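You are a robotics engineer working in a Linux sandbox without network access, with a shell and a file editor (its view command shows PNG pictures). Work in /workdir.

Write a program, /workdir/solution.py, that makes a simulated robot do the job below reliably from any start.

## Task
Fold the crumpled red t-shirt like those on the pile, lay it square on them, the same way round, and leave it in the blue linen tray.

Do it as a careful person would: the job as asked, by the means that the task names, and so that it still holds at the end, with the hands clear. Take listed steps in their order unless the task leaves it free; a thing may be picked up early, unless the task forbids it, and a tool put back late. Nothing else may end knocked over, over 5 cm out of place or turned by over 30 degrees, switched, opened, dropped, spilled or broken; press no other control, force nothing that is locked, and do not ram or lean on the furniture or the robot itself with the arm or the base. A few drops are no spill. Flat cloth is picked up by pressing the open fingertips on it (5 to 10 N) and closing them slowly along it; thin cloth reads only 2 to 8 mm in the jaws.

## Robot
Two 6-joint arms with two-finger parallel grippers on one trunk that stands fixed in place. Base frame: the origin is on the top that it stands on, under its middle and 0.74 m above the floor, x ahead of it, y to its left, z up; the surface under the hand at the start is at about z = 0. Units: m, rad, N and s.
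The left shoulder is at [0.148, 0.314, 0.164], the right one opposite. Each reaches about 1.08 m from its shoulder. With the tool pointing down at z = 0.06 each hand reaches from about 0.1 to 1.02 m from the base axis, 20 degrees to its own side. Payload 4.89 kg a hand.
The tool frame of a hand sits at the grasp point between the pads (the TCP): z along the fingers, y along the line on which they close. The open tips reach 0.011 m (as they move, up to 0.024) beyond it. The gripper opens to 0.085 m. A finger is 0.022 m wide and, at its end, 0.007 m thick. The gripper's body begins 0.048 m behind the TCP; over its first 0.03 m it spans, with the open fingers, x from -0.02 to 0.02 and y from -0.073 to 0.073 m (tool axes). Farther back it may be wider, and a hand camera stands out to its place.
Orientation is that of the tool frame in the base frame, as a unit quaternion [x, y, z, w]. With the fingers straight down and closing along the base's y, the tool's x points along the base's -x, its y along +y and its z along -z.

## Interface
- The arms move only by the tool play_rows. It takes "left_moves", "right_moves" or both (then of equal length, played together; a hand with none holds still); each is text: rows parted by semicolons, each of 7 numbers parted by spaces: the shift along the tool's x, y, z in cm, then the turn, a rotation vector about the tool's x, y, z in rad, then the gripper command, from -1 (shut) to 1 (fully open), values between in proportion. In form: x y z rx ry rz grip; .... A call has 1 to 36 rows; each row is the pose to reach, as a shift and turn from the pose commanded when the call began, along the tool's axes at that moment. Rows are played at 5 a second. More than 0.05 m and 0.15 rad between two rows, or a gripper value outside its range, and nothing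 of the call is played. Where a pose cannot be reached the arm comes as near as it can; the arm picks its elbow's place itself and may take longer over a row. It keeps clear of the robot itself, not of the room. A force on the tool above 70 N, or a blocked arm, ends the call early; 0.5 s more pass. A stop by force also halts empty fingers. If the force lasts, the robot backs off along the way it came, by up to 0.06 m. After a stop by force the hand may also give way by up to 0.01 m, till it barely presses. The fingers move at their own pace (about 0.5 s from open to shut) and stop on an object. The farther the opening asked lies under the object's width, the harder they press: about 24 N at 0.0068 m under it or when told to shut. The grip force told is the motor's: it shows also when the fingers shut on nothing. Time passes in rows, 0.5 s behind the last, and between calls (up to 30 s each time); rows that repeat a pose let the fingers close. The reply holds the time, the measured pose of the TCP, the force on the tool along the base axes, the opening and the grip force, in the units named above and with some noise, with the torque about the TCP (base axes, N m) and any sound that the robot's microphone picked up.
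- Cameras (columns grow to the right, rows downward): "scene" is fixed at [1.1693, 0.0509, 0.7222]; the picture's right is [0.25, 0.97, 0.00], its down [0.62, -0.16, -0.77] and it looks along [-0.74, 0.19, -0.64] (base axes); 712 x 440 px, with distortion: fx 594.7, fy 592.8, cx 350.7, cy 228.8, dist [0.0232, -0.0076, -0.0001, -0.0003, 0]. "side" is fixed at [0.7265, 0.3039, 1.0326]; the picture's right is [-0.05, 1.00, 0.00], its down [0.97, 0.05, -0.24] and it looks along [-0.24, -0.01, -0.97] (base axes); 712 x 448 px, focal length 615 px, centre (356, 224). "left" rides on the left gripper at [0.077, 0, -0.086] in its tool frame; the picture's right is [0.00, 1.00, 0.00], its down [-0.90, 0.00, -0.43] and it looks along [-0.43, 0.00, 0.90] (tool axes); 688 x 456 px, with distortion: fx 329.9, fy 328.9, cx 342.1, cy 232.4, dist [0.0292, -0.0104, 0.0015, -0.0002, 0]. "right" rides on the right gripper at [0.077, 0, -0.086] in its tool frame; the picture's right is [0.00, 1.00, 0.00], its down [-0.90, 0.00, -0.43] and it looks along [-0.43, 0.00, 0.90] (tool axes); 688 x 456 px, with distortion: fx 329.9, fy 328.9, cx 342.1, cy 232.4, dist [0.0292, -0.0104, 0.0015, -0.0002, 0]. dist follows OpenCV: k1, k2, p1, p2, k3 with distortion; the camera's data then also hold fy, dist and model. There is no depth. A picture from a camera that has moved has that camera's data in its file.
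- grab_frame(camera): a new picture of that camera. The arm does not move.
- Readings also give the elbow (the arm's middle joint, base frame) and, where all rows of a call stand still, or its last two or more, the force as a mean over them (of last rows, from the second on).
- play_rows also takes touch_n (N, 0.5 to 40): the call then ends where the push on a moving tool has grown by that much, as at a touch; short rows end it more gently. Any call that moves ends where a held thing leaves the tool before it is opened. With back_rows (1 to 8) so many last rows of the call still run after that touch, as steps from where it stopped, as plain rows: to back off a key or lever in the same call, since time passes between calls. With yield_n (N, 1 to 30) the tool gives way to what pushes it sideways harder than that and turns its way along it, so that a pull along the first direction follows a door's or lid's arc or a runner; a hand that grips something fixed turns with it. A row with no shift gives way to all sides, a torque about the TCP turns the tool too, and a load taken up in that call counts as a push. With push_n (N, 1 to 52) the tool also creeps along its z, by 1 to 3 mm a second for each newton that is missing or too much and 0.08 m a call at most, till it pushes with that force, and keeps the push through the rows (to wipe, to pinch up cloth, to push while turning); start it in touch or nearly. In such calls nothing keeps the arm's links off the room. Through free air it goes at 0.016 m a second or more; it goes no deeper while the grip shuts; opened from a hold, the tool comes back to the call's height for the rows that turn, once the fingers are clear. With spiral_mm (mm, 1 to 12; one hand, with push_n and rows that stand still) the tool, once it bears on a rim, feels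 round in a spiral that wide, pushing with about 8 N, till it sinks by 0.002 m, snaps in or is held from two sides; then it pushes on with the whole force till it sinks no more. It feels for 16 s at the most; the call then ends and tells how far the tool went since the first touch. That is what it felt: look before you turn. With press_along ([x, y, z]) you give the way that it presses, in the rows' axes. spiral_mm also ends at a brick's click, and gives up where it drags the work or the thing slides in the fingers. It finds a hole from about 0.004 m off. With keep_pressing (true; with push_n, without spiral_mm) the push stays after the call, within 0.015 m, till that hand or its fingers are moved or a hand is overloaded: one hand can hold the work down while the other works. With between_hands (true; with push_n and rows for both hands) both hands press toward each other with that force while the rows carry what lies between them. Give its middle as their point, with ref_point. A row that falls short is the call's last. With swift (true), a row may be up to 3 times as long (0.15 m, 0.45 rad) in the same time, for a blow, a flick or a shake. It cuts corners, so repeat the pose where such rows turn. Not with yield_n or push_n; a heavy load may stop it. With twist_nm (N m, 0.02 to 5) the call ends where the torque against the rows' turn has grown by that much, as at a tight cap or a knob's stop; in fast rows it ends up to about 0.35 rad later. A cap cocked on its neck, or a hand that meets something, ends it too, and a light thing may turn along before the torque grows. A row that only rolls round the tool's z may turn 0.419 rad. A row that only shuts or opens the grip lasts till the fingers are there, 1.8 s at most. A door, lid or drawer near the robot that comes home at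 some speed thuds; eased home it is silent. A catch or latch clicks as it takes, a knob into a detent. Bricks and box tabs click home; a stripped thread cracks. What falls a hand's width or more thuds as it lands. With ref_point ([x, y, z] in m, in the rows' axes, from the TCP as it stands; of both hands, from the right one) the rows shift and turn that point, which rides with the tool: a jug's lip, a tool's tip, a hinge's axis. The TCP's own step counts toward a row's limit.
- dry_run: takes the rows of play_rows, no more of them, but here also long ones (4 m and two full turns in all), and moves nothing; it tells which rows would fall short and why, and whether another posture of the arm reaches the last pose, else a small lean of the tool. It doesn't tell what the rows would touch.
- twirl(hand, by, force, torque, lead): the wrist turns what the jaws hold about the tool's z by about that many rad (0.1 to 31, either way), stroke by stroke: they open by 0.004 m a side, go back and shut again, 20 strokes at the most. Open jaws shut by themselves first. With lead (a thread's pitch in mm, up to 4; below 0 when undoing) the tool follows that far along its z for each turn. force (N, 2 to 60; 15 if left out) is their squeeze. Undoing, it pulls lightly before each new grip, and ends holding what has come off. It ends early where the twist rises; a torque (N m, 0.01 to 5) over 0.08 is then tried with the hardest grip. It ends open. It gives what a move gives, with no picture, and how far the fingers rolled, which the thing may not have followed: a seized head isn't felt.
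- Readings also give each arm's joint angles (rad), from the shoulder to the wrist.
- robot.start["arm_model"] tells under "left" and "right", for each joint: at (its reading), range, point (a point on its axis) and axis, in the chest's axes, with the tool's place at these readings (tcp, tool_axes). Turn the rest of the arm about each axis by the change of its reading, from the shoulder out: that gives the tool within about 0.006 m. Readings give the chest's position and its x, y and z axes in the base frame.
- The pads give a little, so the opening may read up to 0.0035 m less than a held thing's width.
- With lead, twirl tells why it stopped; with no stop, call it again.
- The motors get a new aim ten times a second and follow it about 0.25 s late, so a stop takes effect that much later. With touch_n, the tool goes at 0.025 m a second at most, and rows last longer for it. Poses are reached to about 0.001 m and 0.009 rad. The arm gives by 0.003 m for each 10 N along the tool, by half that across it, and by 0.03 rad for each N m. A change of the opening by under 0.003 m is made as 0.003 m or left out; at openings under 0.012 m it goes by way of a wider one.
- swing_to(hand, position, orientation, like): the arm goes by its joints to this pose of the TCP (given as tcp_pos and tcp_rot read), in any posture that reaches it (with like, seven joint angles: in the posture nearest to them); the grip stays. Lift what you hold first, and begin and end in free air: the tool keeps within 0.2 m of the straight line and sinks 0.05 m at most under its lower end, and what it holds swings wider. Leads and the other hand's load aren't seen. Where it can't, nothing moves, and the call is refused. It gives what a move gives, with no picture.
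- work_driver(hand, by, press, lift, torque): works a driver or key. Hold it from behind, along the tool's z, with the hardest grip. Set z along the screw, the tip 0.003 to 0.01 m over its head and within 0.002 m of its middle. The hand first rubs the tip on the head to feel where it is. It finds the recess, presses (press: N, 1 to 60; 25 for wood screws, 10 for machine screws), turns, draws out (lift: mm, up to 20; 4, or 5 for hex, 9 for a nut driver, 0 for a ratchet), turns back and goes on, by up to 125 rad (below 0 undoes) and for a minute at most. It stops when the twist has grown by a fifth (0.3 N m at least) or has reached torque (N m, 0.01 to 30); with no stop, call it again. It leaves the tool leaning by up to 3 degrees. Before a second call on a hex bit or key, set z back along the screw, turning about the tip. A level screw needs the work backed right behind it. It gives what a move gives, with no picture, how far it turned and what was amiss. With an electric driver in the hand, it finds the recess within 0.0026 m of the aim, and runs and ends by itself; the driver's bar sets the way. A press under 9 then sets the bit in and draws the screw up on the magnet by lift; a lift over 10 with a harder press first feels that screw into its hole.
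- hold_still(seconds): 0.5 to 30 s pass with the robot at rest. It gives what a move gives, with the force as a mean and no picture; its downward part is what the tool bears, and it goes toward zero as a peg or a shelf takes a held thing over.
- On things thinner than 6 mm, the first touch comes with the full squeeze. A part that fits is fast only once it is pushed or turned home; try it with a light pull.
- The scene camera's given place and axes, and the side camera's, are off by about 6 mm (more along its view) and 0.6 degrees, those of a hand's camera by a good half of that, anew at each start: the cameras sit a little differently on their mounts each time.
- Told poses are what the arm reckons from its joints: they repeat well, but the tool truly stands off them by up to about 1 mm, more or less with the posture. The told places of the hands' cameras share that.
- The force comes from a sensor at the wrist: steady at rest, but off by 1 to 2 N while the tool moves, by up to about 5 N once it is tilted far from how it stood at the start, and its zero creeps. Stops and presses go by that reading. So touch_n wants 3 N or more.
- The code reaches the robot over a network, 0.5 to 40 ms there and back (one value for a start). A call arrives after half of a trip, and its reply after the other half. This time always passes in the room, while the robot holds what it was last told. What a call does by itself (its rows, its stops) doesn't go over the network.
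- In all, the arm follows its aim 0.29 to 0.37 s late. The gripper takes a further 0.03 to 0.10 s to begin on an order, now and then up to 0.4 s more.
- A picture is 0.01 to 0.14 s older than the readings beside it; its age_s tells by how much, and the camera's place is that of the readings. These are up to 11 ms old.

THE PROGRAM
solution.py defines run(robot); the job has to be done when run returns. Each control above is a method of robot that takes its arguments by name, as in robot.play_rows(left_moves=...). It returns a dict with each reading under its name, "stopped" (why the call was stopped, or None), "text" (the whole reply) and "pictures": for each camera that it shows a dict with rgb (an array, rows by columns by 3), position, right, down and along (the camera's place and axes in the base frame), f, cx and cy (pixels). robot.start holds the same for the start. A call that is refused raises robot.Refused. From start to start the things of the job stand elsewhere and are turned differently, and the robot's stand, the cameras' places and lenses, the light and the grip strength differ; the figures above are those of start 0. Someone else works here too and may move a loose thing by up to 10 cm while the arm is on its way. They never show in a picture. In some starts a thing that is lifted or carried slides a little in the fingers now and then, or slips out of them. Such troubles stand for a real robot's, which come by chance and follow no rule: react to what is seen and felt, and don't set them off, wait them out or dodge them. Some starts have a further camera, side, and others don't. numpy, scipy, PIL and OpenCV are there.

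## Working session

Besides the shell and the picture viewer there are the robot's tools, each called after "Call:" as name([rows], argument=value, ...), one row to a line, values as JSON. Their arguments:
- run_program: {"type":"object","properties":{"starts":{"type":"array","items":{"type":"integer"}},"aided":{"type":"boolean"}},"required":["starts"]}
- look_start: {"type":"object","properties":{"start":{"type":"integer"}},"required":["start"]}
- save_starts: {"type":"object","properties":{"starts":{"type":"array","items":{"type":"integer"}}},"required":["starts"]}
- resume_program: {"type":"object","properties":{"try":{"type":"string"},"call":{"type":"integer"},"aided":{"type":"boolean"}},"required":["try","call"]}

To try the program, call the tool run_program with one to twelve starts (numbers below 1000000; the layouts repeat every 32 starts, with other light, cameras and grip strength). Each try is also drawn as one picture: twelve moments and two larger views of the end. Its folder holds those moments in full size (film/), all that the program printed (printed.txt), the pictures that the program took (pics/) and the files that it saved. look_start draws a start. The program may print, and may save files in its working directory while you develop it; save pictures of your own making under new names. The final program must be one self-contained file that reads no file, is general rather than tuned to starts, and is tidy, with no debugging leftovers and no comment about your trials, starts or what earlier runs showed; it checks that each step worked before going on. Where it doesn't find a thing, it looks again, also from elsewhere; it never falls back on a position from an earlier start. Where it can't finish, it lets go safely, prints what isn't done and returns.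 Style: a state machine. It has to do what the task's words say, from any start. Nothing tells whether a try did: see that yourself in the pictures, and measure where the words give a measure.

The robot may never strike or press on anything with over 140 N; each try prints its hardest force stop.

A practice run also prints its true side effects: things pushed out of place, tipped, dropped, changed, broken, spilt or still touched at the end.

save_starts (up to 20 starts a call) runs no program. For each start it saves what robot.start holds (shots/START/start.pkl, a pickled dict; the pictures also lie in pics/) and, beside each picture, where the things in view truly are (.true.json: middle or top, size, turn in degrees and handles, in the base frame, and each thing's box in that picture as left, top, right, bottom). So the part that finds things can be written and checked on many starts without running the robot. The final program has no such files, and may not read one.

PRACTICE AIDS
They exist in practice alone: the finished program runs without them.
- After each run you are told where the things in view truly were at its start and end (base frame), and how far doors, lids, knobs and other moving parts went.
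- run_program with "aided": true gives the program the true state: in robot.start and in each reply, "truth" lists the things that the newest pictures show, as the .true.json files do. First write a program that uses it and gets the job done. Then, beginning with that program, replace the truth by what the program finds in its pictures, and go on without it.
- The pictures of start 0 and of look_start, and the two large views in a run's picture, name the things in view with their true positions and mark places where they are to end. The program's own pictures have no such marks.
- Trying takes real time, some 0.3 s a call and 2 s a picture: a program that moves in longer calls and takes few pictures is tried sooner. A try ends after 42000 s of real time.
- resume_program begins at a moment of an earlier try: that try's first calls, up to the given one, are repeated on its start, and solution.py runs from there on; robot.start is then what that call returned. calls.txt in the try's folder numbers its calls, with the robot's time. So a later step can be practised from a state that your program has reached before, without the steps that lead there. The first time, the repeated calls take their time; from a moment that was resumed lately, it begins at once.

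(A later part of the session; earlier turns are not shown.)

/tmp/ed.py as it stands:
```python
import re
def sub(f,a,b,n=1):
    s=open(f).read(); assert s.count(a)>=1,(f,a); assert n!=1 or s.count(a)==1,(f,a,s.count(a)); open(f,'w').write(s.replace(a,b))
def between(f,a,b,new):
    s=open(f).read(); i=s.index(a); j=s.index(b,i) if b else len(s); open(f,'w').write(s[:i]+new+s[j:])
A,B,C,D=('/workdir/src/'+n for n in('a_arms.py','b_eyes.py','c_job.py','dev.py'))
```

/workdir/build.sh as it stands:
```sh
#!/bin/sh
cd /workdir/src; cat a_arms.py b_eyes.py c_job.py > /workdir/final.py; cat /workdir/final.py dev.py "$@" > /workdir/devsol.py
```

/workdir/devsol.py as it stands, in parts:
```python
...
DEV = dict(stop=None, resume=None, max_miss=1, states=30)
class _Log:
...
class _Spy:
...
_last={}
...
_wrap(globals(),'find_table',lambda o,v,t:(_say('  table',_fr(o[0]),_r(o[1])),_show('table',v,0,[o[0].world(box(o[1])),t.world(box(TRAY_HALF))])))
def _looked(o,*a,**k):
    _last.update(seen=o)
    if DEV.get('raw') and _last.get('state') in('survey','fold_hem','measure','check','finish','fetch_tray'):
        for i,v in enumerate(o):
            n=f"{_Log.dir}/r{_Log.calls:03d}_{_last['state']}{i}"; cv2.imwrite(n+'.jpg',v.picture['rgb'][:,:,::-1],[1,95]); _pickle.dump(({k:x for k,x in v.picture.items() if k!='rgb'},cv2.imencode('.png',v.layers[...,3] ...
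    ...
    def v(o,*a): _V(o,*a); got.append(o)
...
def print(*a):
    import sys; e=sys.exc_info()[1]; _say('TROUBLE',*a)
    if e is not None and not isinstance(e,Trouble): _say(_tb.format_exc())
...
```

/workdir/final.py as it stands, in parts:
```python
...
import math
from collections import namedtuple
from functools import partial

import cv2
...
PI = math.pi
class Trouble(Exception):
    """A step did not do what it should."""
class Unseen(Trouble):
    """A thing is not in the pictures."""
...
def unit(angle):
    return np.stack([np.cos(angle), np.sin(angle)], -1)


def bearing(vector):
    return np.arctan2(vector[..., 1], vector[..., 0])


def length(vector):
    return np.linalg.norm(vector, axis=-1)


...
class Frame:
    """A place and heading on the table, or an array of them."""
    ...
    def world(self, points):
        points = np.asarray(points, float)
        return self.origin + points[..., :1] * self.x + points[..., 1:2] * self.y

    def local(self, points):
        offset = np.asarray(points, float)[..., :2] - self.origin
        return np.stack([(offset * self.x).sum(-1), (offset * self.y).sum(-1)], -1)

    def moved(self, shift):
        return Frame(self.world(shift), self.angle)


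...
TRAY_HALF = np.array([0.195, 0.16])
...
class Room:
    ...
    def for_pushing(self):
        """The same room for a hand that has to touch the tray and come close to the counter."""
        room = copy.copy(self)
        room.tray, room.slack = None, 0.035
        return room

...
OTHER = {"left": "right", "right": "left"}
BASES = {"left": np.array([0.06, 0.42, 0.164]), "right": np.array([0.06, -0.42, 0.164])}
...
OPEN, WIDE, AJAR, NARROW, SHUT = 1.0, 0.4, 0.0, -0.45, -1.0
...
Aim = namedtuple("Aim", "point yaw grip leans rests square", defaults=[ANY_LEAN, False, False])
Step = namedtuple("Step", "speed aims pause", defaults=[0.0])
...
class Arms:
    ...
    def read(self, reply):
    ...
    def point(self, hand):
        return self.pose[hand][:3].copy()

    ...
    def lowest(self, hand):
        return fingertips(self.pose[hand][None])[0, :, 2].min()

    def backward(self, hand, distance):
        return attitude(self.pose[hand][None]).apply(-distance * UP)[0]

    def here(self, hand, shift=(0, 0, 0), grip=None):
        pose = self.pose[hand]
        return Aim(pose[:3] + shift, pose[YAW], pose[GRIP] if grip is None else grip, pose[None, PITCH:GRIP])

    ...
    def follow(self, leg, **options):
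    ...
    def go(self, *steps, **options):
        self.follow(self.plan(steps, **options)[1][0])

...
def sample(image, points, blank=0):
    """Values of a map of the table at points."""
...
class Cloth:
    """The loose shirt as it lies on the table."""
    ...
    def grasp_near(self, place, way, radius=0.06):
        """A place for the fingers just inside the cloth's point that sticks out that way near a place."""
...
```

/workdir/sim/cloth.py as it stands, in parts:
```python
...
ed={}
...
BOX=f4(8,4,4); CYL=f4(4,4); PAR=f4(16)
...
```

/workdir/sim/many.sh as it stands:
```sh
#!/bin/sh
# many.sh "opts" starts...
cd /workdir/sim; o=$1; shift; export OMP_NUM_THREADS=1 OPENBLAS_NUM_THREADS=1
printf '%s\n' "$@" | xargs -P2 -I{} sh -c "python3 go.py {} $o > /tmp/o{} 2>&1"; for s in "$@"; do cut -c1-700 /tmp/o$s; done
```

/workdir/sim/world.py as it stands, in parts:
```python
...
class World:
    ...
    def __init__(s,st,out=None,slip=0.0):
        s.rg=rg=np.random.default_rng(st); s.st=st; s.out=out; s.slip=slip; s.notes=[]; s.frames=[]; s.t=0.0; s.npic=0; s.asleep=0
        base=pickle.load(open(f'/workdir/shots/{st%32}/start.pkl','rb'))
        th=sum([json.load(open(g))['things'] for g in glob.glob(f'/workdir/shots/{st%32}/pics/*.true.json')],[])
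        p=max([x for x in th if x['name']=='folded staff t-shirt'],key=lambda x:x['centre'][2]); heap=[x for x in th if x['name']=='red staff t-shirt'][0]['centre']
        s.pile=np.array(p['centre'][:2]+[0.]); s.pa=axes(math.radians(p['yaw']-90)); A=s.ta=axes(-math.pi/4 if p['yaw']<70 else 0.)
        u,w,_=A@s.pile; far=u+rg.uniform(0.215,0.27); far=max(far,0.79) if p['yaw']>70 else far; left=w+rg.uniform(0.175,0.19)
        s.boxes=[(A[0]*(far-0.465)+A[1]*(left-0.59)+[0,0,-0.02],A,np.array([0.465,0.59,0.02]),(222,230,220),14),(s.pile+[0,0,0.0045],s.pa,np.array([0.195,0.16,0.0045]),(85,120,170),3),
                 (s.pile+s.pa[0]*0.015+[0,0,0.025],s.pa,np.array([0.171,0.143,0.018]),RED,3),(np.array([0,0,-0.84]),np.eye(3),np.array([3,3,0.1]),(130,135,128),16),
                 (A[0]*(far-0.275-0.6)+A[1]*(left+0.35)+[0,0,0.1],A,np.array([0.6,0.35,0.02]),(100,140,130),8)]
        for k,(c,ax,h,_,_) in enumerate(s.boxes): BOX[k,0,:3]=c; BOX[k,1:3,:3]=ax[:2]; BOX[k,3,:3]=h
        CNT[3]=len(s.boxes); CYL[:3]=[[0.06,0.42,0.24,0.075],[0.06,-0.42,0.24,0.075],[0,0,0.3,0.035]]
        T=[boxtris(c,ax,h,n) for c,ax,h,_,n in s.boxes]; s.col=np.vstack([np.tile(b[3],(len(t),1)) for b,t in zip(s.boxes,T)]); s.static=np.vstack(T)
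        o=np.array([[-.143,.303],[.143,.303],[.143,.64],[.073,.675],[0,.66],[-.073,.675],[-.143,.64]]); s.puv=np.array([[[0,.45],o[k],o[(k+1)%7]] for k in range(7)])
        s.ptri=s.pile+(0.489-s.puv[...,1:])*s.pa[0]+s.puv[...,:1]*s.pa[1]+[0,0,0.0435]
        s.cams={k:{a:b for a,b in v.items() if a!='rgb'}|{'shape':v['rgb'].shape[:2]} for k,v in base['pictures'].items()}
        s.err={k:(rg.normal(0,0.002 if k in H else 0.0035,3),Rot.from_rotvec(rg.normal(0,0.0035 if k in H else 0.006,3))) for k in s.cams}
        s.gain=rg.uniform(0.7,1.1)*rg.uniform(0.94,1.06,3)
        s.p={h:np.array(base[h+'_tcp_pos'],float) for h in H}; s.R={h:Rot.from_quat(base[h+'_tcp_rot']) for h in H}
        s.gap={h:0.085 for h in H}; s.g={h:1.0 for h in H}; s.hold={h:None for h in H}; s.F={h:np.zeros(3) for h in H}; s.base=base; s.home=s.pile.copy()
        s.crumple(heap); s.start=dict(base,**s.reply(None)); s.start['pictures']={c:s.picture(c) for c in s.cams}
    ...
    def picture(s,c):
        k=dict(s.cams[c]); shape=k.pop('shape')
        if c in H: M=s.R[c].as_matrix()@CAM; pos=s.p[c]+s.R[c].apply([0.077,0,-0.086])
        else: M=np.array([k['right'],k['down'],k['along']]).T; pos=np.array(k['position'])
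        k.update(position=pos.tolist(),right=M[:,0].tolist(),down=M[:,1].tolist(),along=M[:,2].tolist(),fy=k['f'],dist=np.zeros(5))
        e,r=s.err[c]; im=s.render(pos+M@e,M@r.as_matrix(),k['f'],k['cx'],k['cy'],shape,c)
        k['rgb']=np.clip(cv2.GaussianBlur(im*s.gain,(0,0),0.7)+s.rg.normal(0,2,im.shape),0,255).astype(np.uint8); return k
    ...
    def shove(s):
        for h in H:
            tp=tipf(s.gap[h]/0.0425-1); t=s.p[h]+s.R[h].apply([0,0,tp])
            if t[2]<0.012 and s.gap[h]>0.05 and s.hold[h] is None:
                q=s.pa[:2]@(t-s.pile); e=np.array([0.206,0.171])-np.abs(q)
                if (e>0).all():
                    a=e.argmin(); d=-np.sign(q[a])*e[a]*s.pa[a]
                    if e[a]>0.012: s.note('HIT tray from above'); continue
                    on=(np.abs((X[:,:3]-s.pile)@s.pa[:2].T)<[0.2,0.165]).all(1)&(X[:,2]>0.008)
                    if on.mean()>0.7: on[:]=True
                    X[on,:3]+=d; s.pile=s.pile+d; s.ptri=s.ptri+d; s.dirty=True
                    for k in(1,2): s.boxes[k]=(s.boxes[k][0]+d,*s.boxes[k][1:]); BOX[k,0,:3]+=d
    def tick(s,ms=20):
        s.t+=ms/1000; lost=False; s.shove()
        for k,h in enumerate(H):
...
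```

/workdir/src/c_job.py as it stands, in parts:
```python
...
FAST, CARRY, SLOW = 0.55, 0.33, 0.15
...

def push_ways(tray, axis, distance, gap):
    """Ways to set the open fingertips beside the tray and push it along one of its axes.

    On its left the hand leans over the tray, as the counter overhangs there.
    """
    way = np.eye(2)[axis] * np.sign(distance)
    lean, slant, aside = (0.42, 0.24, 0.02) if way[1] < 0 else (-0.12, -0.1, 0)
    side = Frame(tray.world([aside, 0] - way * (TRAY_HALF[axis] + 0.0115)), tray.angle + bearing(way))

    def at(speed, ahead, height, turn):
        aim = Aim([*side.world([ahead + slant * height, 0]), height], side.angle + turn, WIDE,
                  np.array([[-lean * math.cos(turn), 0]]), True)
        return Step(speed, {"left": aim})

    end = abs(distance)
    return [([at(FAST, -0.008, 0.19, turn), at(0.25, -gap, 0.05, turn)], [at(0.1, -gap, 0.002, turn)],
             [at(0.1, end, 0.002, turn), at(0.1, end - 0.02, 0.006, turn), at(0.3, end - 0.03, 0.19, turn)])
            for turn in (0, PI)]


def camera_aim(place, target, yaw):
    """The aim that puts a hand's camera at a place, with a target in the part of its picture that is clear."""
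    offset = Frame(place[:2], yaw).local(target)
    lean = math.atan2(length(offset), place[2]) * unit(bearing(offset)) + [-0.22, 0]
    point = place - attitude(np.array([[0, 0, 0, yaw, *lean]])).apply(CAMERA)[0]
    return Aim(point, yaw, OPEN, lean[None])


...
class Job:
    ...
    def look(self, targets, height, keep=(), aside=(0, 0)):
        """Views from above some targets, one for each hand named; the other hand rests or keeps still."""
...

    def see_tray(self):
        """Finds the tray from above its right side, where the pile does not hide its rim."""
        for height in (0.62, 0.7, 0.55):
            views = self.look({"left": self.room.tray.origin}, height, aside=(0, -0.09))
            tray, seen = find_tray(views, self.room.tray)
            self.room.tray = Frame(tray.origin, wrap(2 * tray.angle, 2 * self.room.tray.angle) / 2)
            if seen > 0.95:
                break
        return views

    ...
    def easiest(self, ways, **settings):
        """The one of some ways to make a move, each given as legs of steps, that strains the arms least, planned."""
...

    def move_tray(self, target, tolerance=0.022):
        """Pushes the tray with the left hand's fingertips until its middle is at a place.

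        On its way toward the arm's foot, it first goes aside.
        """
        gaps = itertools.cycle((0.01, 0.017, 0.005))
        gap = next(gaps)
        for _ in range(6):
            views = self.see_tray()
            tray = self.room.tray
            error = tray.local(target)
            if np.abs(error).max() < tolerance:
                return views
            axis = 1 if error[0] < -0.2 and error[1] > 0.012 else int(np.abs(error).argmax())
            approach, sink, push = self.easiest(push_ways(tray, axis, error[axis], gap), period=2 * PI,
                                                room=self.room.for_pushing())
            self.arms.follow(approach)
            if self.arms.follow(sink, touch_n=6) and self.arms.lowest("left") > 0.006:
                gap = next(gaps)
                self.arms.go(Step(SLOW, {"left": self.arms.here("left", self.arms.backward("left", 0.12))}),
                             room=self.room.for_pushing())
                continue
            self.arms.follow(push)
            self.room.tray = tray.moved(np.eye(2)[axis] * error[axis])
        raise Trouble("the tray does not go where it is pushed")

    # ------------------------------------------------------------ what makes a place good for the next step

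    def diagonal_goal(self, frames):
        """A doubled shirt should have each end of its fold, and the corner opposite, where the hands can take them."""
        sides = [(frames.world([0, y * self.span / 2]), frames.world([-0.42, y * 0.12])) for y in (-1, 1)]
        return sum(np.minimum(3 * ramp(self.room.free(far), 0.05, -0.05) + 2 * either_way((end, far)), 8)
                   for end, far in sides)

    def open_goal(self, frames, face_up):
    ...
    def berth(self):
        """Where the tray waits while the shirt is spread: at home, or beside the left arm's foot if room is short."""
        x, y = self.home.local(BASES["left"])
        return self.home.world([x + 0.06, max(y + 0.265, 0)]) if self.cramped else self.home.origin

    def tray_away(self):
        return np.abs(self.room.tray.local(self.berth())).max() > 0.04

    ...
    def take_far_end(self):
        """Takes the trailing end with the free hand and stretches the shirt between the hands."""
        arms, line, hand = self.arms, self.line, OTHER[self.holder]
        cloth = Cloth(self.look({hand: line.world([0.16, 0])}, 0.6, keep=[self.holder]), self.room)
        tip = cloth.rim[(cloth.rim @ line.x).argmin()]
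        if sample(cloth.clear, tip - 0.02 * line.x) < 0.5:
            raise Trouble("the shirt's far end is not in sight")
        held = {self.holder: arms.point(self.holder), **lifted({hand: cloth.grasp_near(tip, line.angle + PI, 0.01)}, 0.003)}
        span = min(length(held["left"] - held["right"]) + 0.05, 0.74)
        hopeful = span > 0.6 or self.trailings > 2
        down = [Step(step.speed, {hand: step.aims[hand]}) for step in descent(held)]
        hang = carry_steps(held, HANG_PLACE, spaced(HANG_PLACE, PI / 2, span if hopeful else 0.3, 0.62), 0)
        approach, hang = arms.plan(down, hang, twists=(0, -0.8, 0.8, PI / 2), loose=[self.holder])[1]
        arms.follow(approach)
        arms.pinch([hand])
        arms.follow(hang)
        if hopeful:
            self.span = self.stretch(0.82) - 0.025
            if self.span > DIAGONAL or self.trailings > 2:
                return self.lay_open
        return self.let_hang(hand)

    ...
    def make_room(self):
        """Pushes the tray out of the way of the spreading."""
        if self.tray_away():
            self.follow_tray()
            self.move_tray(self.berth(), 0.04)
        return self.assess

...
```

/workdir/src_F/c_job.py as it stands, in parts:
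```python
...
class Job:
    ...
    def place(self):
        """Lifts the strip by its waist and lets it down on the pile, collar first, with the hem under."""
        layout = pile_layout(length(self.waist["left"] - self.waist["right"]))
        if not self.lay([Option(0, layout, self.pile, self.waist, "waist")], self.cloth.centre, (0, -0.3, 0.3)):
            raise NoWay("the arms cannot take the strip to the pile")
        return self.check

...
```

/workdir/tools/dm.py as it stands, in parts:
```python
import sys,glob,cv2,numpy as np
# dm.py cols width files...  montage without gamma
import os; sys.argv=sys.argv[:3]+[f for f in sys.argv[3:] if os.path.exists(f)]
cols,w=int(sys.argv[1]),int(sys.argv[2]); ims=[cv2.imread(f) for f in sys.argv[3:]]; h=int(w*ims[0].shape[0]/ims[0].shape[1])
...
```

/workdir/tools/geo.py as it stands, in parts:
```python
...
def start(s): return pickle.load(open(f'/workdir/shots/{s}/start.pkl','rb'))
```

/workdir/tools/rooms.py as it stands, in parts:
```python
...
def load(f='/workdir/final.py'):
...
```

View /workdir/view/o.jpg

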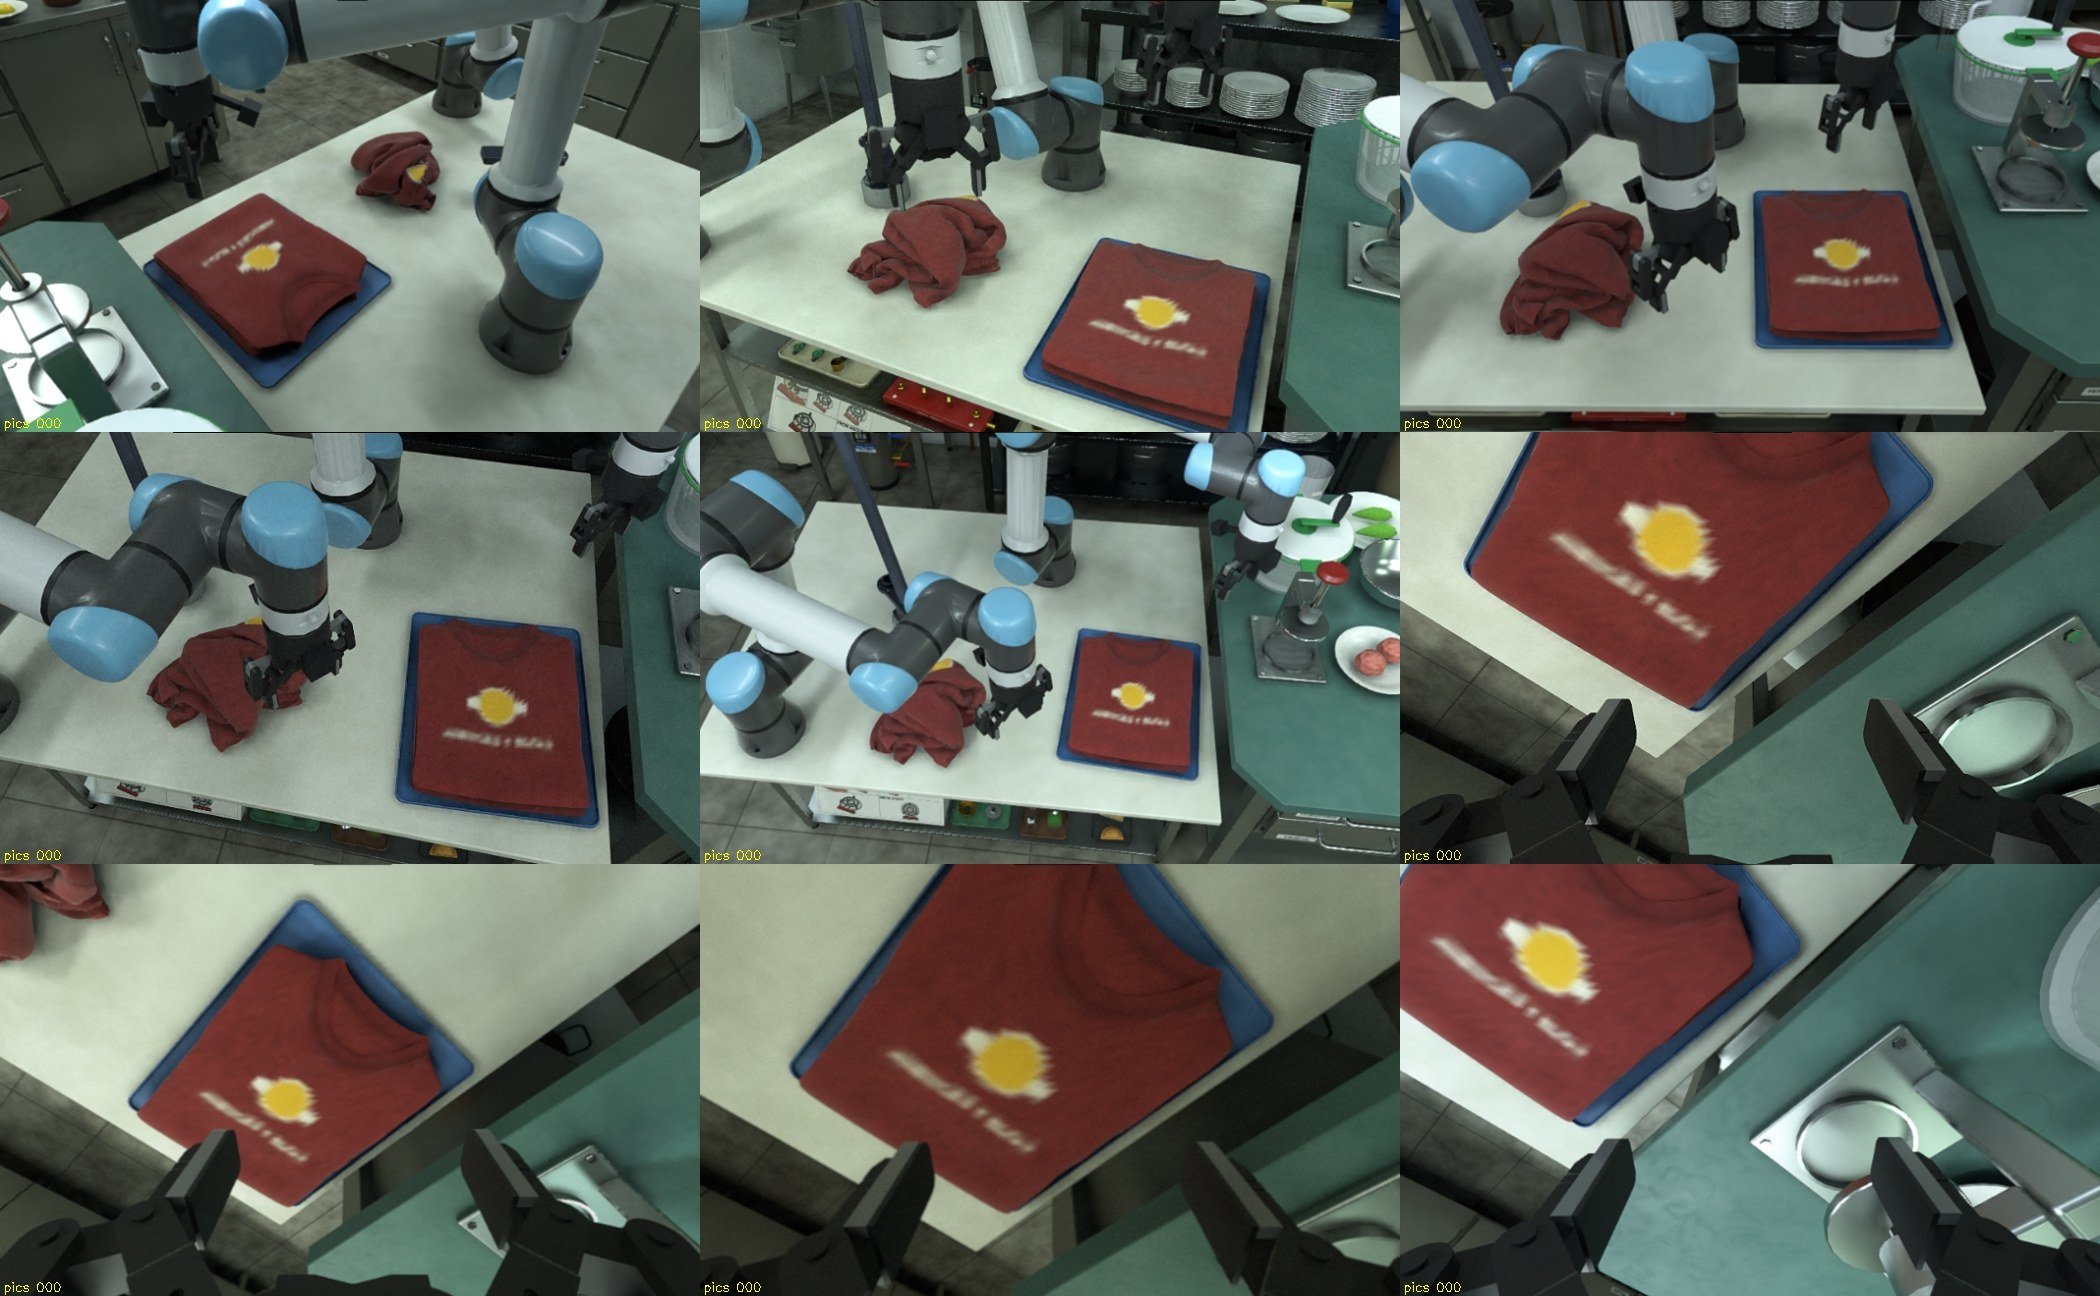

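```bash
cd /workdir && cat > /tmp/e2.py <<'EOF'
exec(open('/tmp/ed.py').read())
between(C,"def push_ways(","def camera_aim(",'''def push_ways(tray, shift, gap):
    """Ways to set the open fingertips beside the tray and push it through its middle, at a slight slant at most.

    On its left the hand leans over the tray, as the counter overhangs there. Also returns the shift that results.
    """
    axis = np.abs(shift).argmax()
    way, end = np.eye(2)[axis] * np.sign(shift), abs(shift[axis])
    shift = np.where(way, shift, shift.clip(-end / 4, end / 4))
    lean, slant, aside = (0.42, 0.24, 0.02) if way[1] < 0 else (-0.12, -0.1, 0)
    side = Frame(tray.world([aside, 0] - shift / end * (TRAY_HALF[axis] + 0.0115)), tray.angle + bearing(way))
    drift = (shift / end - way) @ unit(bearing(way) + PI / 2)

    def at(turn, speed, ahead, height, pause=0.0):
        aim = Aim([*side.world([ahead + slant * height, drift * ahead]), height], side.angle + turn, WIDE,
                  np.array([[-lean * math.cos(turn), 0]]), True)
        return Step(speed, {"left": aim}, pause)

    legs = [[(FAST, -0.008, 0.19), (0.25, -gap, 0.05)], [(0.1, -gap, 0.002)],
            [(0.1, end, 0.002, 0.25), (0.1, end - 0.02, 0.006), (0.3, end - 0.03, 0.19)]]
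    return [[[at(turn, *step) for step in leg] for leg in legs] for turn in (0, PI)], shift


''')
between(C,"    def move_tray(","    # ------------------------------------------------------------ what makes",'''    def move_tray(self, target, tolerance=0.022):
        """Pushes the tray with the left hand's fingertips until its middle is at a place."""
        gaps = itertools.cycle((0.01, 0.017, 0.005))
        gap = next(gaps)
        for _ in range(5):
            views = self.see_tray()
            tray = self.room.tray
            if np.abs(tray.local(target)).max() < tolerance:
                return views
            ways, shift = push_ways(tray, tray.local(target), gap)
            approach, sink, push = self.easiest(ways, period=2 * PI, room=self.room.for_pushing())
            self.arms.follow(approach)
            if self.arms.follow(sink, touch_n=6) and self.arms.lowest("left") > 0.006:
                gap = next(gaps)
                self.arms.go(Step(SLOW, {"left": self.arms.here("left", self.arms.backward("left", 0.12))}),
                             room=self.room.for_pushing())
                continue
            self.arms.follow(push)
            self.room.tray = tray.moved(shift)
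        raise Trouble("the tray does not go where it is pushed")

''')
between(C,"        x, y = self.home.local(BASES","    def tray_away",'''        table = self.room.table
        x, y = table.local(BASES["left"]) + [0.06, 0.275]
        return table.world([x, max(y, table.local(self.home.origin)[1])]) if self.cramped else self.home.origin

''')
sub(D,"def _looked(o,*a,**k):\n    _last.update(seen=o)","def _looked(o,*a,**k):\n    _last.update(seen=o)\n    if DEV.get('raw') and _last.get('state')=='take_far_end': cv2.imwrite(f\"{_Log.dir}/r{_Log.calls:03d}_far.jpg\",(o[0].picture['rgb'][:,:,::-1]*(0.6+0.4*o[0].layers[...,3:])).astype(np.uint8))")
EOF
python3 /tmp/e2.py; ./build.sh; time sim/many.sh "states=7 max_miss=0 every=6 raw=1" 4 9; python3 tools/dm.py 3 600 sim/out/4/r*far.jpg sim/out/9/r*far.jpg sim/out/4/d*take*.jpg
```

```text
4 22s t=20 (np.False_, 'tray 0.353 edges(near far right left) [-37.7  27.9  48.4 -46.4] fill 0.47 neck [ 0.376 -0.507  0.015] up True top 0.050') []
   survey make_room [make_room: the arms cannot make the move]
9 33s t=33 (np.False_, 'tray 0.352 edges(near far right left) [-45.5  29.5 -12.5   9. ] fill 0.50 neck [0.382 0.122 0.186] up False top 0.309') []
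   survey make_room assess pull_out trail take_far_end [take_far_end: the shirt is not in sight]
real	0m34.572s
user	0m56.122s
sys	0m0.961s
```

View /workdir/view/o.jpg

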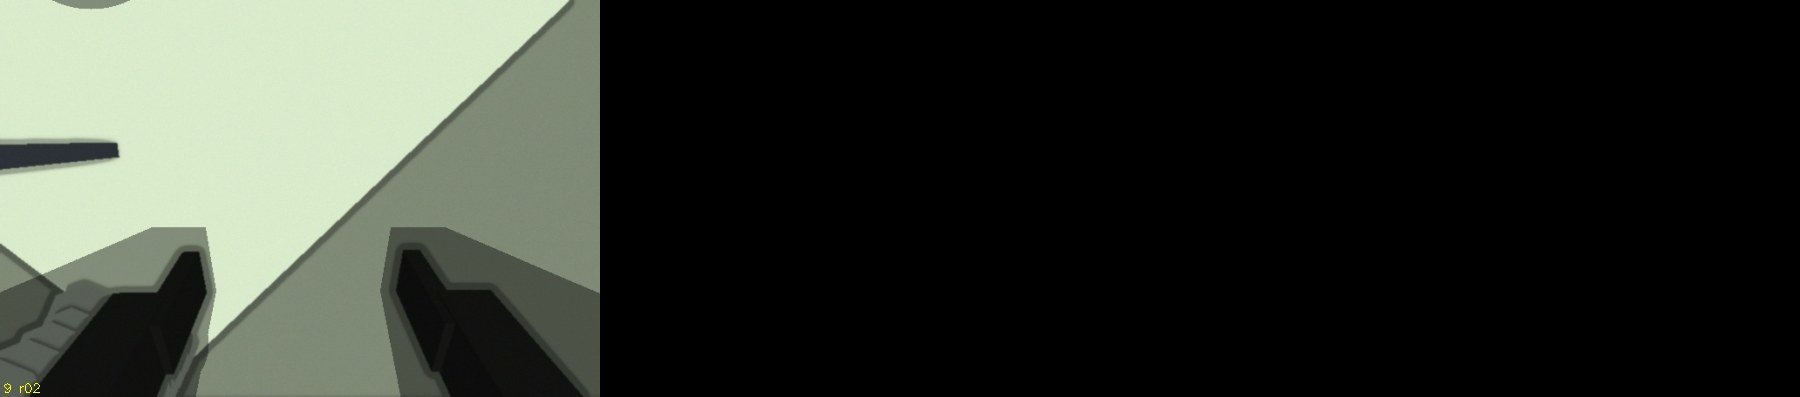

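```bash
cd /workdir && cat > /tmp/e2.py <<'EOF'
exec(open('/tmp/ed.py').read())
sub(A,"from collections import namedtuple\n","from collections import namedtuple\nfrom contextlib import suppress\n")
sub(C,"    def see_tray(self):",'''    def see_far_end(self):
        """Finds the place to take the trailing shirt by, from more places along it if need be."""
        hand, line, views = OTHER[self.holder], self.line, []
        for along in (0.2, 0.4, 0.0):
            with suppress(Unseen, NoWay):
                views += self.look({hand: line.world([along, 0])}, 0.6, keep=[self.holder])
                cloth = Cloth(views, self.room)
                tip = cloth.rim[(cloth.rim @ line.x).argmin()]
                if sample(cloth.clear, tip - 0.02 * line.x) > 0.5:
                    return cloth.grasp_near(tip, line.angle + PI, 0.01)
        raise Unseen("the shirt's far end is not in sight")

    def see_tray(self):''')
between(C,"        arms, line, hand = self.arms, self.line, OTHER[self.holder]","        span = min(length(held",'''        arms, hand = self.arms, OTHER[self.holder]
        held = {self.holder: arms.point(self.holder), hand: np.array([*self.see_far_end(), 0.003])}
''')
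EOF
python3 /tmp/e2.py; ./build.sh; tail -12 sim/out/4/log.txt | cut -c1-200; python3 -c "
import pickle
for s in (4,9,23,28,29):
    d=pickle.load(open(f'shots/{s}/start.pkl','rb')); print(s,{k:v['position'] for k,v in d['pictures'].items() if k in('scene','side')})"
```

```text
    9s t=  4.8 #9   tray (0.522,0.291,-40.2) seen 0.99
   11s t=  7.5 #10   play  | [0.665, 0.113, 0.07] F[0.0, -0.3, 0.2] g0.0595 | [0.406, -0.42, 0.445] F[-0.3, 0.8, -0.2] g0.085
   13s t=  9.9 #11   play touch_n | [0.661, 0.116, 0.022] F[1.1, 0.3, 0.2] g0.0595 | [0.406, -0.42, 0.445] F[-0.4, 0.2, -0.4] g0.085
   18s t= 15.3 #12   play  | [0.464, 0.37, 0.21] F[-0.3, 0.4, 0.0] g0.0595 | [0.406, -0.42, 0.445] F[-0.4, 0.6, -0.1] g0.085
   19s t= 17.6 #13   play  | [0.297, 0.553, 0.528] F[0.1, 0.2, -0.5] g0.085 | [0.406, -0.42, 0.445] F[-0.5, 0.5, -0.3] g0.085
   20s t= 17.6 #14   tray (0.253,0.518,140.0) seen 0.84
   21s t= 18.9 #15   play  | [0.302, 0.467, 0.603] F[0.3, 0.8, -0.3] g0.085 | [0.406, -0.42, 0.445] F[0.4, -0.4, 0.1] g0.085
   21s t= 18.9 #16   tray (0.250,0.520,320.4) seen 0.91
   22s t= 19.8 #17   play  | [0.3, 0.472, 0.455] F[-0.4, -0.2, -0.1] g0.085 | [0.406, -0.42, 0.445] F[0.2, -0.4, -0.5] g0.085
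   22s t= 19.8 #18   tray (0.252,0.521,140.0) seen 0.90
   22s t= 19.8 #18 TROUBLE make_room: the arms cannot make the move
   23s t= 19.8 #18 END
4 {'scene': array([0.3504, 0.9091, 0.6779]), 'side': array([0.2104, 0.0586, 1.1062])}
9 {'scene': array([ 1.1696, -0.1015,  0.66  ]), 'side': array([0.3502, 0.0224, 1.1105])}
23 {'scene': array([ 0.9415, -0.3468,  0.8016]), 'side': array([ 0.1935, -0.065 ,  1.0886])}
28 {'scene': array([ 0.8419, -0.1665,  0.9205]), 'side': array([0.1931, 0.1843, 1.0918])}
29 {'scene': array([ 0.9928, -0.3693,  1.2217]), 'side': array([ 0.1957, -0.0058,  1.0943])}
```

```bash
cd /workdir && cat > /tmp/e2.py <<'EOF'
exec(open('/tmp/ed.py').read())
sub(C,"self.berth())).max() > 0.04","self.berth())).max() > 0.07")
sub(C,"self.move_tray(self.berth(), 0.04)","self.move_tray(self.berth(), 0.07)")
W='/workdir/sim/world.py'
sub(W,"d=-np.sign(q[a])*e[a]*s.pa[a]\n","d=-np.sign(q[a])*e[a]*s.pa[a]; d=d+s.pa[1-a]*np.clip((t-getattr(s,'tip0',t))@s.pa[1-a],-e[a]*.5,e[a]*.5)\n")
sub(W,"                    for k in(1,2): s.boxes[k]=(s.boxes[k][0]+d,*s.boxes[k][1:]); BOX[k,0,:3]+=d\n","                    for k in(1,2): s.boxes[k]=(s.boxes[k][0]+d,*s.boxes[k][1:]); BOX[k,0,:3]+=d\n            if h=='left': s.tip0=t\n")
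sub(W,"far=u+rg.uniform(0.215,0.27); far","far=u+(rg.uniform(0.215,0.27) if p['yaw']>70 else rg.uniform(0.255,0.285)); far")
EOF
python3 /tmp/e2.py; ./build.sh; time sim/many.sh "states=25 max_miss=2 every=5" 4 9
```

```text
4 109s t=175 (np.False_, 'tray 0.360 edges(near far right left) [-54.2  31.7  17.8 -30.4] fill 0.58 neck [ 0.41  -0.217  0.629] up False top 0.652') []
   survey make_room assess pull_out trail take_far_end trail take_far_end lay_open assess spread draw_flat fold_hem spread draw_flat fold_hem spread draw_flat fold_hem spread pull_out trail take_far_end trail take_far_end
9 141s t=187 (np.False_, 'tray 0.353 edges(near far right left) [-42.3  37.3  30.9  -4.3] fill 0.63 neck [ 0.287 -0.016  0.002] up True top 0.058') [(55.2, 'HIT arms -0.015')]
   survey make_room assess pull_out trail take_far_end trail take_far_end lay_open assess spread draw_flat fold_hem spread pull_out trail take_far_end trail take_far_end trail take_far_end lay_open assess spread draw_flat
real	2m22.130s
user	4m5.984s
sys	0m1.794s
```

View /workdir/sim/out/4/film.jpg

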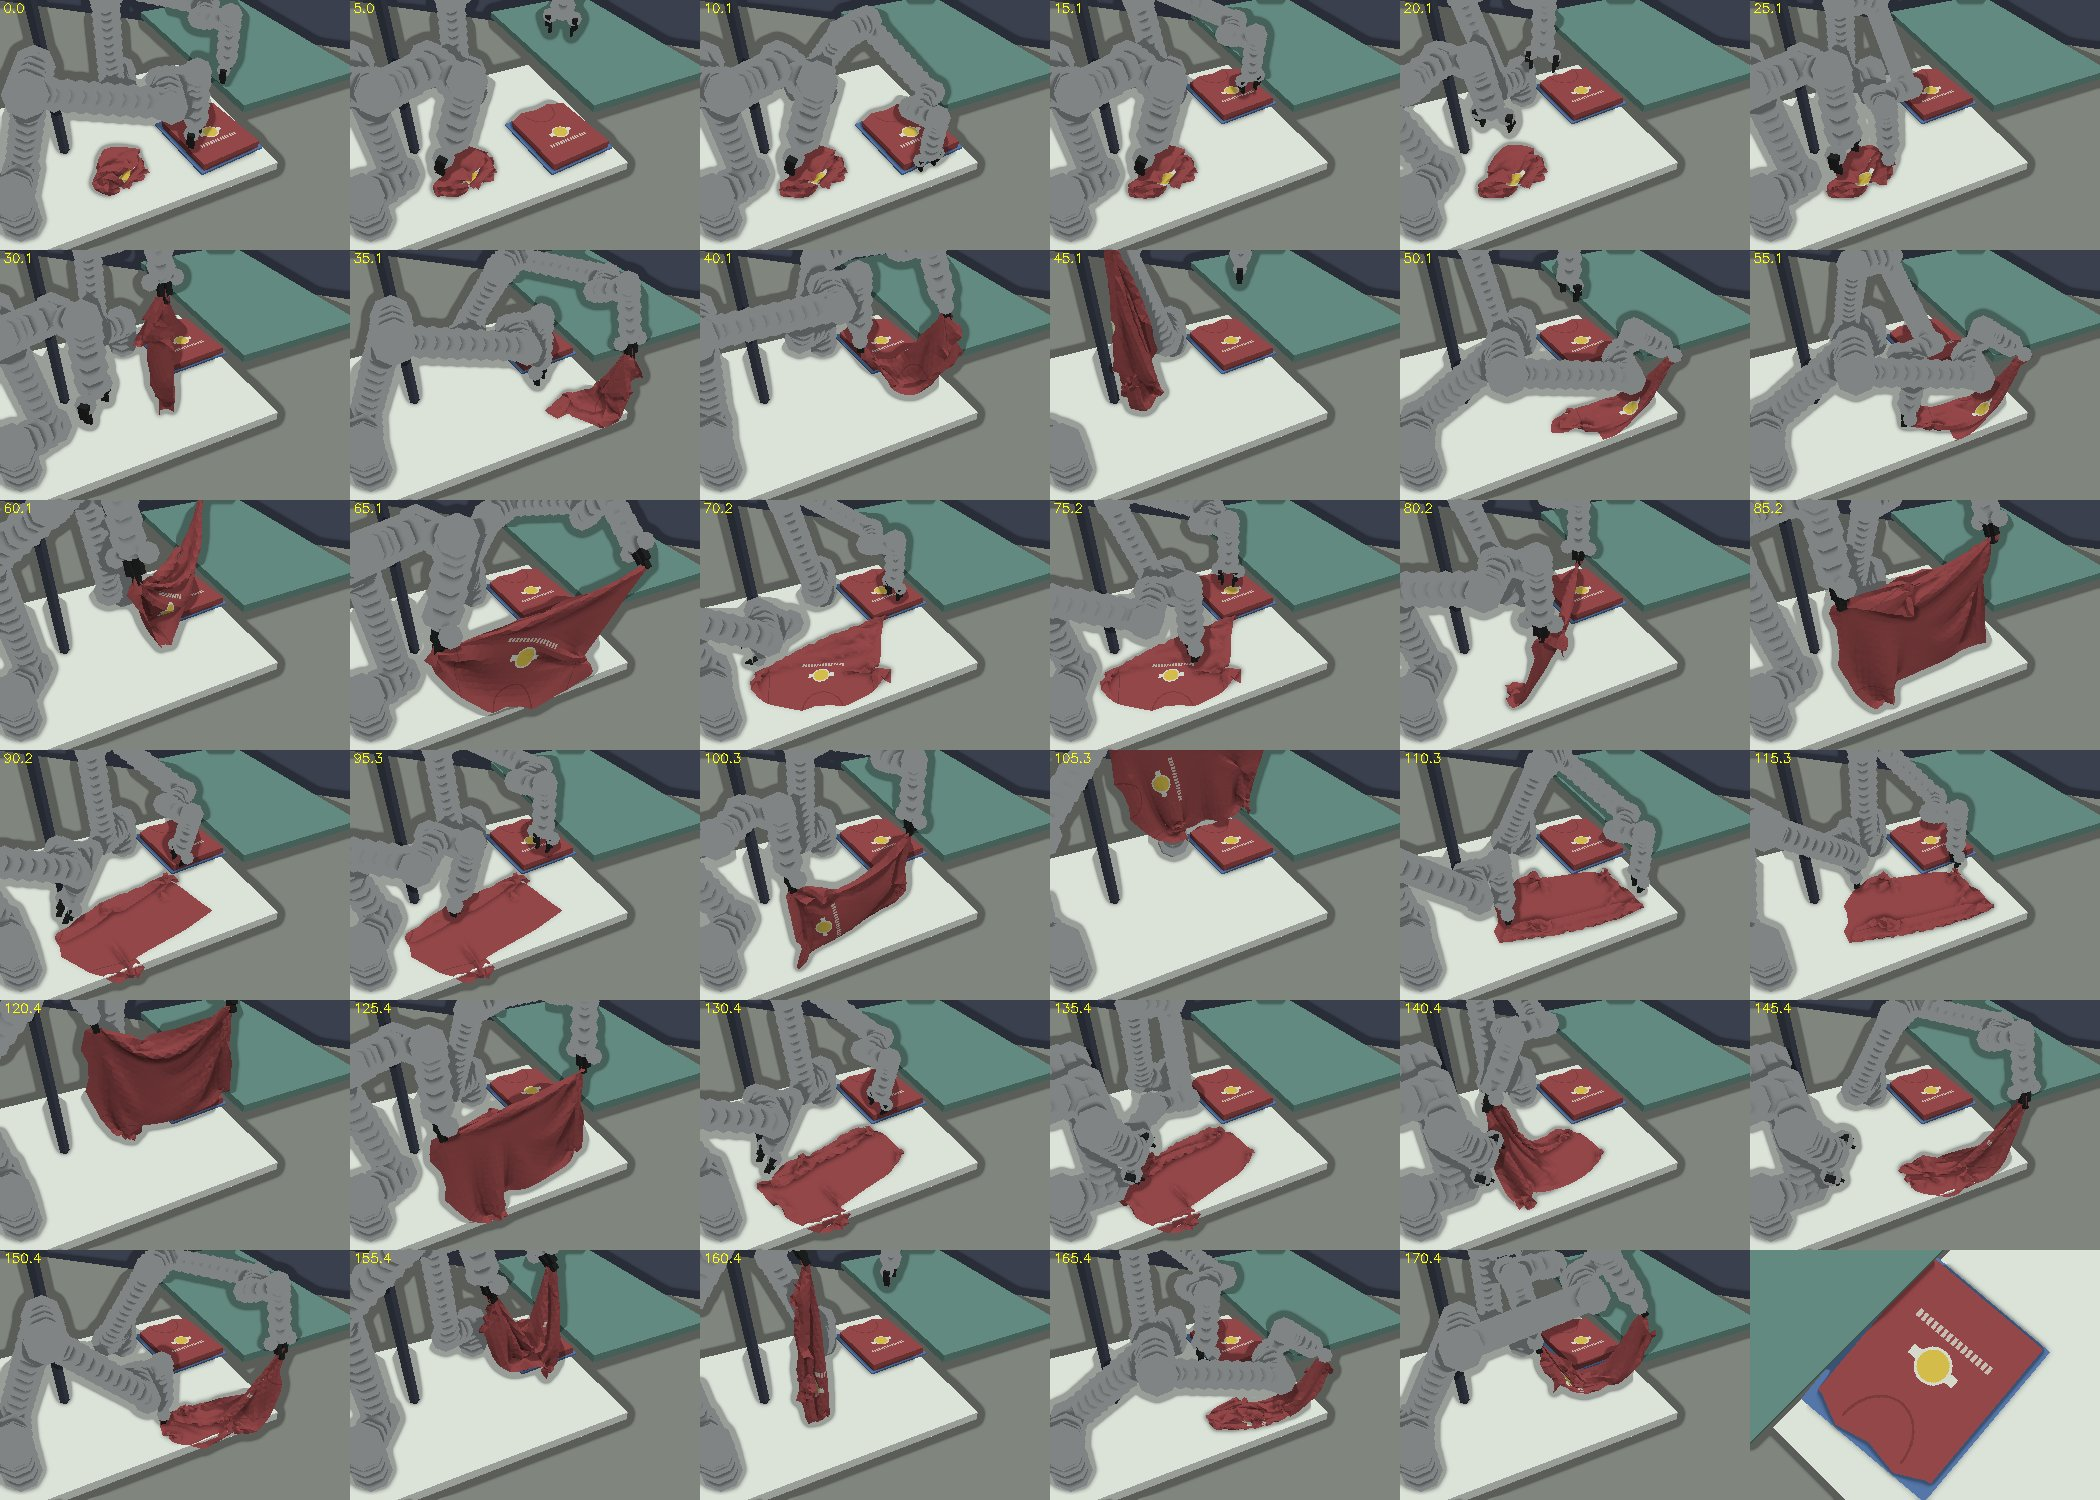

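```bash
cd /workdir && python3 tools/dm.py 5 420 sim/out/4/d*assess*.jpg sim/out/4/d*spread*.jpg sim/out/4/d*fold*.jpg sim/out/9/d*spread*.jpg sim/out/9/d*fold*.jpg; grep -A14 "STATE draw_flat" sim/out/4/log.txt | cut -c1-200 | head -60; grep -B8 -A8 "t= 5[4-7]" sim/out/9/log.txt | cut -c1-200
```

```text
   63s t= 82.3 #46 STATE draw_flat
   64s t= 84.7 #47   play touch_n | [0.678, 0.125, 0.668] F[-2.5, -3.3, -0.9] g0.003 | [0.378, -0.388, 0.671] F[1.7, 4.0, -0.2] g0.003 STOP touch
   65s t= 88.6 #48   play  | [0.375, 0.282, 0.033] F[-0.3, -0.6, -0.3] g0.003 | [0.086, -0.188, 0.03] F[0.2, 0.1, -0.5] g0.003
   66s t= 90.3 #49   play  | [0.401, 0.267, 0.143] F[-0.0, 0.5, 0.3] g0.0425 | [0.112, -0.203, 0.14] F[0.3, 0.6, -0.3] g0.0425
   66s t= 90.3 #49 STATE fold_hem
   66s t= 92.8 #50   play  | [0.34, 0.156, 0.579] F[0.1, 0.3, 0.1] g0.085 | [0.34, -0.296, 0.579] F[0.0, 0.2, -0.3] g0.085
   67s t= 92.8 #52   cloth area 0.189 hidden 0.0012 up False letters False at [0.308, -0.028]
   67s t= 93.7 #53   play  | [0.329, 0.312, 0.579] F[-0.2, -0.5, -0.1] g0.085 | [0.329, -0.14, 0.579] F[0.4, 0.4, -0.3] g0.085
   67s t= 93.7 #55   cloth area 0.188 hidden 0.0000 up False letters False at [0.307, -0.03]
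   67s t= 93.7 #55   match (0.390,0.272,-113.7) iou 0.833
   67s t= 93.7 #55   edge from [0.06, 0.0] way (0, -1): 0.084
   67s t= 93.7 #55   edge from [0.18, 0.0] way (0, -1): 0.100
   67s t= 93.7 #55   edge from [0.3, 0.0] way (0, -1): 0.128
   67s t= 93.7 #55   edge from [0.42, 0.0] way (0, -1): 0.131
   67s t= 93.7 #55   edge from [0.54, 0.0] way (0, -1): 0.124
--
   71s t=103.0 #58 STATE draw_flat
   72s t=105.2 #59   play touch_n | [0.476, 0.516, 0.671] F[-3.0, -2.7, -0.5] g0.003 | [0.024, 0.142, 0.668] F[3.6, 3.6, -0.5] g0.003 STOP touch
   73s t=109.1 #60   play  | [0.689, 0.225, 0.034] F[-0.3, -0.4, -0.1] g0.003 | [0.247, -0.125, 0.034] F[1.5, 0.9, -0.1] g0.003
   74s t=110.8 #61   play  | [0.67, 0.249, 0.144] F[-0.0, -0.5, 0.2] g0.0425 | [0.229, -0.101, 0.144] F[0.3, 0.4, 0.1] g0.0425
   74s t=110.8 #61 STATE fold_hem
   74s t=113.1 #62   play  | [0.34, 0.376, 0.579] F[-0.1, 0.3, 0.2] g0.085 | [0.34, -0.076, 0.579] F[0.2, 0.1, -0.4] g0.085
   75s t=113.1 #64   cloth area 0.201 hidden 0.0000 up False letters False at [0.376, 0.12]
   75s t=113.1 #64   match (0.666,0.265,-145.2) iou 0.845
   75s t=113.1 #64   edge from [0.06, 0.0] way (0, 1): 0.105
   75s t=113.1 #64   edge from [0.18, 0.0] way (0, 1): 0.124
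   75s t=113.1 #64   edge from [0.3, 0.0] way (0, 1): 0.139
   75s t=113.1 #64   edge from [0.42, 0.0] way (0, 1): 0.139
   75s t=113.1 #64   edge from [0.54, 0.0] way (0, 1): 0.125
   75s t=113.1 #64   edge from [0.55, 0.08] way (1, 0): 0.072
   75s t=113.1 #64   edge from [0.55, 0.06] way (1, 0): 0.075
--
   79s t=121.8 #67 STATE draw_flat
   80s t=124.5 #68   play touch_n | [0.672, 0.115, 0.667] F[-3.6, -7.1, -0.3] g0.003 | [0.383, -0.393, 0.671] F[4.2, 7.0, -0.5] g0.003 STOP touch
   81s t=128.4 #69   play  | [0.375, 0.282, 0.033] F[-1.0, -2.2, -0.3] g0.003 | [0.086, -0.188, 0.03] F[1.5, 2.4, 0.7] g0.003
   82s t=130.1 #70   play  | [0.401, 0.267, 0.143] F[-0.0, -0.5, 0.1] g0.0425 | [0.112, -0.203, 0.14] F[0.1, -0.5, -0.0] g0.0425
   82s t=130.1 #70 STATE fold_hem
   83s t=132.6 #71   play  | [0.34, 0.156, 0.579] F[-0.5, -0.6, -0.2] g0.085 | [0.34, -0.296, 0.579] F[0.3, -0.2, 0.9] g0.085
   84s t=132.6 #73   cloth area 0.179 hidden 0.0007 up False letters False at [0.312, -0.022]
   84s t=133.5 #74   play  | [0.331, 0.315, 0.579] F[0.5, 0.5, -0.7] g0.085 | [0.331, -0.138, 0.579] F[-0.1, -0.2, -0.6] g0.085
   85s t=133.5 #76   cloth area 0.176 hidden 0.0000 up False letters False at [0.312, -0.022]
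   85s t=133.5 #76   match (0.368,0.279,-109.6) iou 0.789
   85s t=133.5 #76   edge from [0.06, 0.0] way (0, -1): 0.068
   85s t=133.5 #76   edge from [0.18, 0.0] way (0, -1): 0.088
   85s t=133.5 #76   edge from [0.3, 0.0] way (0, -1): 0.105
   85s t=133.5 #76   edge from [0.42, 0.0] way (0, -1): 0.145
   85s t=133.5 #76   edge from [0.54, 0.0] way (0, -1): 0.130
   40s t= 42.5 #31   play  | [0.474, 0.15, 0.641] F[-0.2, -0.1, -1.1] g0.003 | [0.474, -0.15, 0.641] F[-0.2, 0.7, -0.8] g0.003
   42s t= 44.0 #32   play  | [0.474, 0.15, 0.641] F[-0.4, -0.0, 0.6] g0.0425 | [0.474, -0.15, 0.641] F[-0.2, -0.3, -1.8] g0.003
   42s t= 44.0 #32 STATE trail
   46s t= 49.5 #33   play  | [0.4, 0.42, 0.446] F[-0.0, -0.7, 0.7] g0.085 | [0.795, 0.227, 0.284] F[0.0, -0.5, -0.5] g0.003
   46s t= 49.5 #33 STATE take_far_end
   47s t= 51.2 #34   play  | [0.373, 0.046, 0.499] F[-0.2, -0.0, 0.2] g0.085 | [0.795, 0.227, 0.284] F[-0.3, -0.7, -0.5] g0.003
   48s t= 51.2 #35   cloth area 0.062 hidden 0.0030 up False letters False at [0.519, 0.085]
   52s t= 53.1 #36   play  | [0.367, -0.031, 0.027] F[-0.2, -1.0, -0.2] g0.0425 | [0.795, 0.227, 0.284] F[-0.3, 0.1, -1.1] g0.003
   53s t= 55.2 #37   play  | [0.367, -0.031, 0.041] F[-0.2, -0.4, 0.1] g0.003 | [0.795, 0.227, 0.284] F[-0.4, -0.9, -0.3] g0.003
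   56s t= 59.9 #38   play  | [0.474, 0.318, 0.641] F[-0.1, -1.7, -0.9] g0.003 | [0.474, -0.311, 0.64] F[-0.1, 1.0, -0.3] g0.003
   57s t= 63.1 #39   play touch_n | [0.474, 0.384, 0.641] F[-0.1, -6.5, -1.1] g0.003 | [0.474, -0.377, 0.64] F[-0.0, 7.6, -1.0] g0.003 STOP touch
   57s t= 63.1 #39 STATE lay_open
   58s t= 65.8 #40   play  | [0.866, 0.12, 0.524] F[-2.1, -2.1, -0.5] g0.003 | [0.432, -0.474, 0.531] F[2.0, 2.9, -0.5] g0.003
   59s t= 68.7 #41   play  | [0.467, 0.426, 0.034] F[-0.7, -1.2, 0.7] g0.003 | [0.032, -0.16, 0.026] F[1.9, 1.3, 0.3] g0.003
   60s t= 70.0 #42   play  | [0.467, 0.426, 0.144] F[0.3, -0.3, -0.5] g0.0425 | [0.034, -0.164, 0.132] F[-0.4, -0.4, -0.0] g0.0425
   60s t= 70.0 #42 STATE assess
   61s t= 73.3 #43   play  | [0.4, 0.236, 0.579] F[0.1, -0.4, 0.2] g0.085 | [0.4, -0.216, 0.579] F[0.1, -0.5, 0.0] g0.085
```

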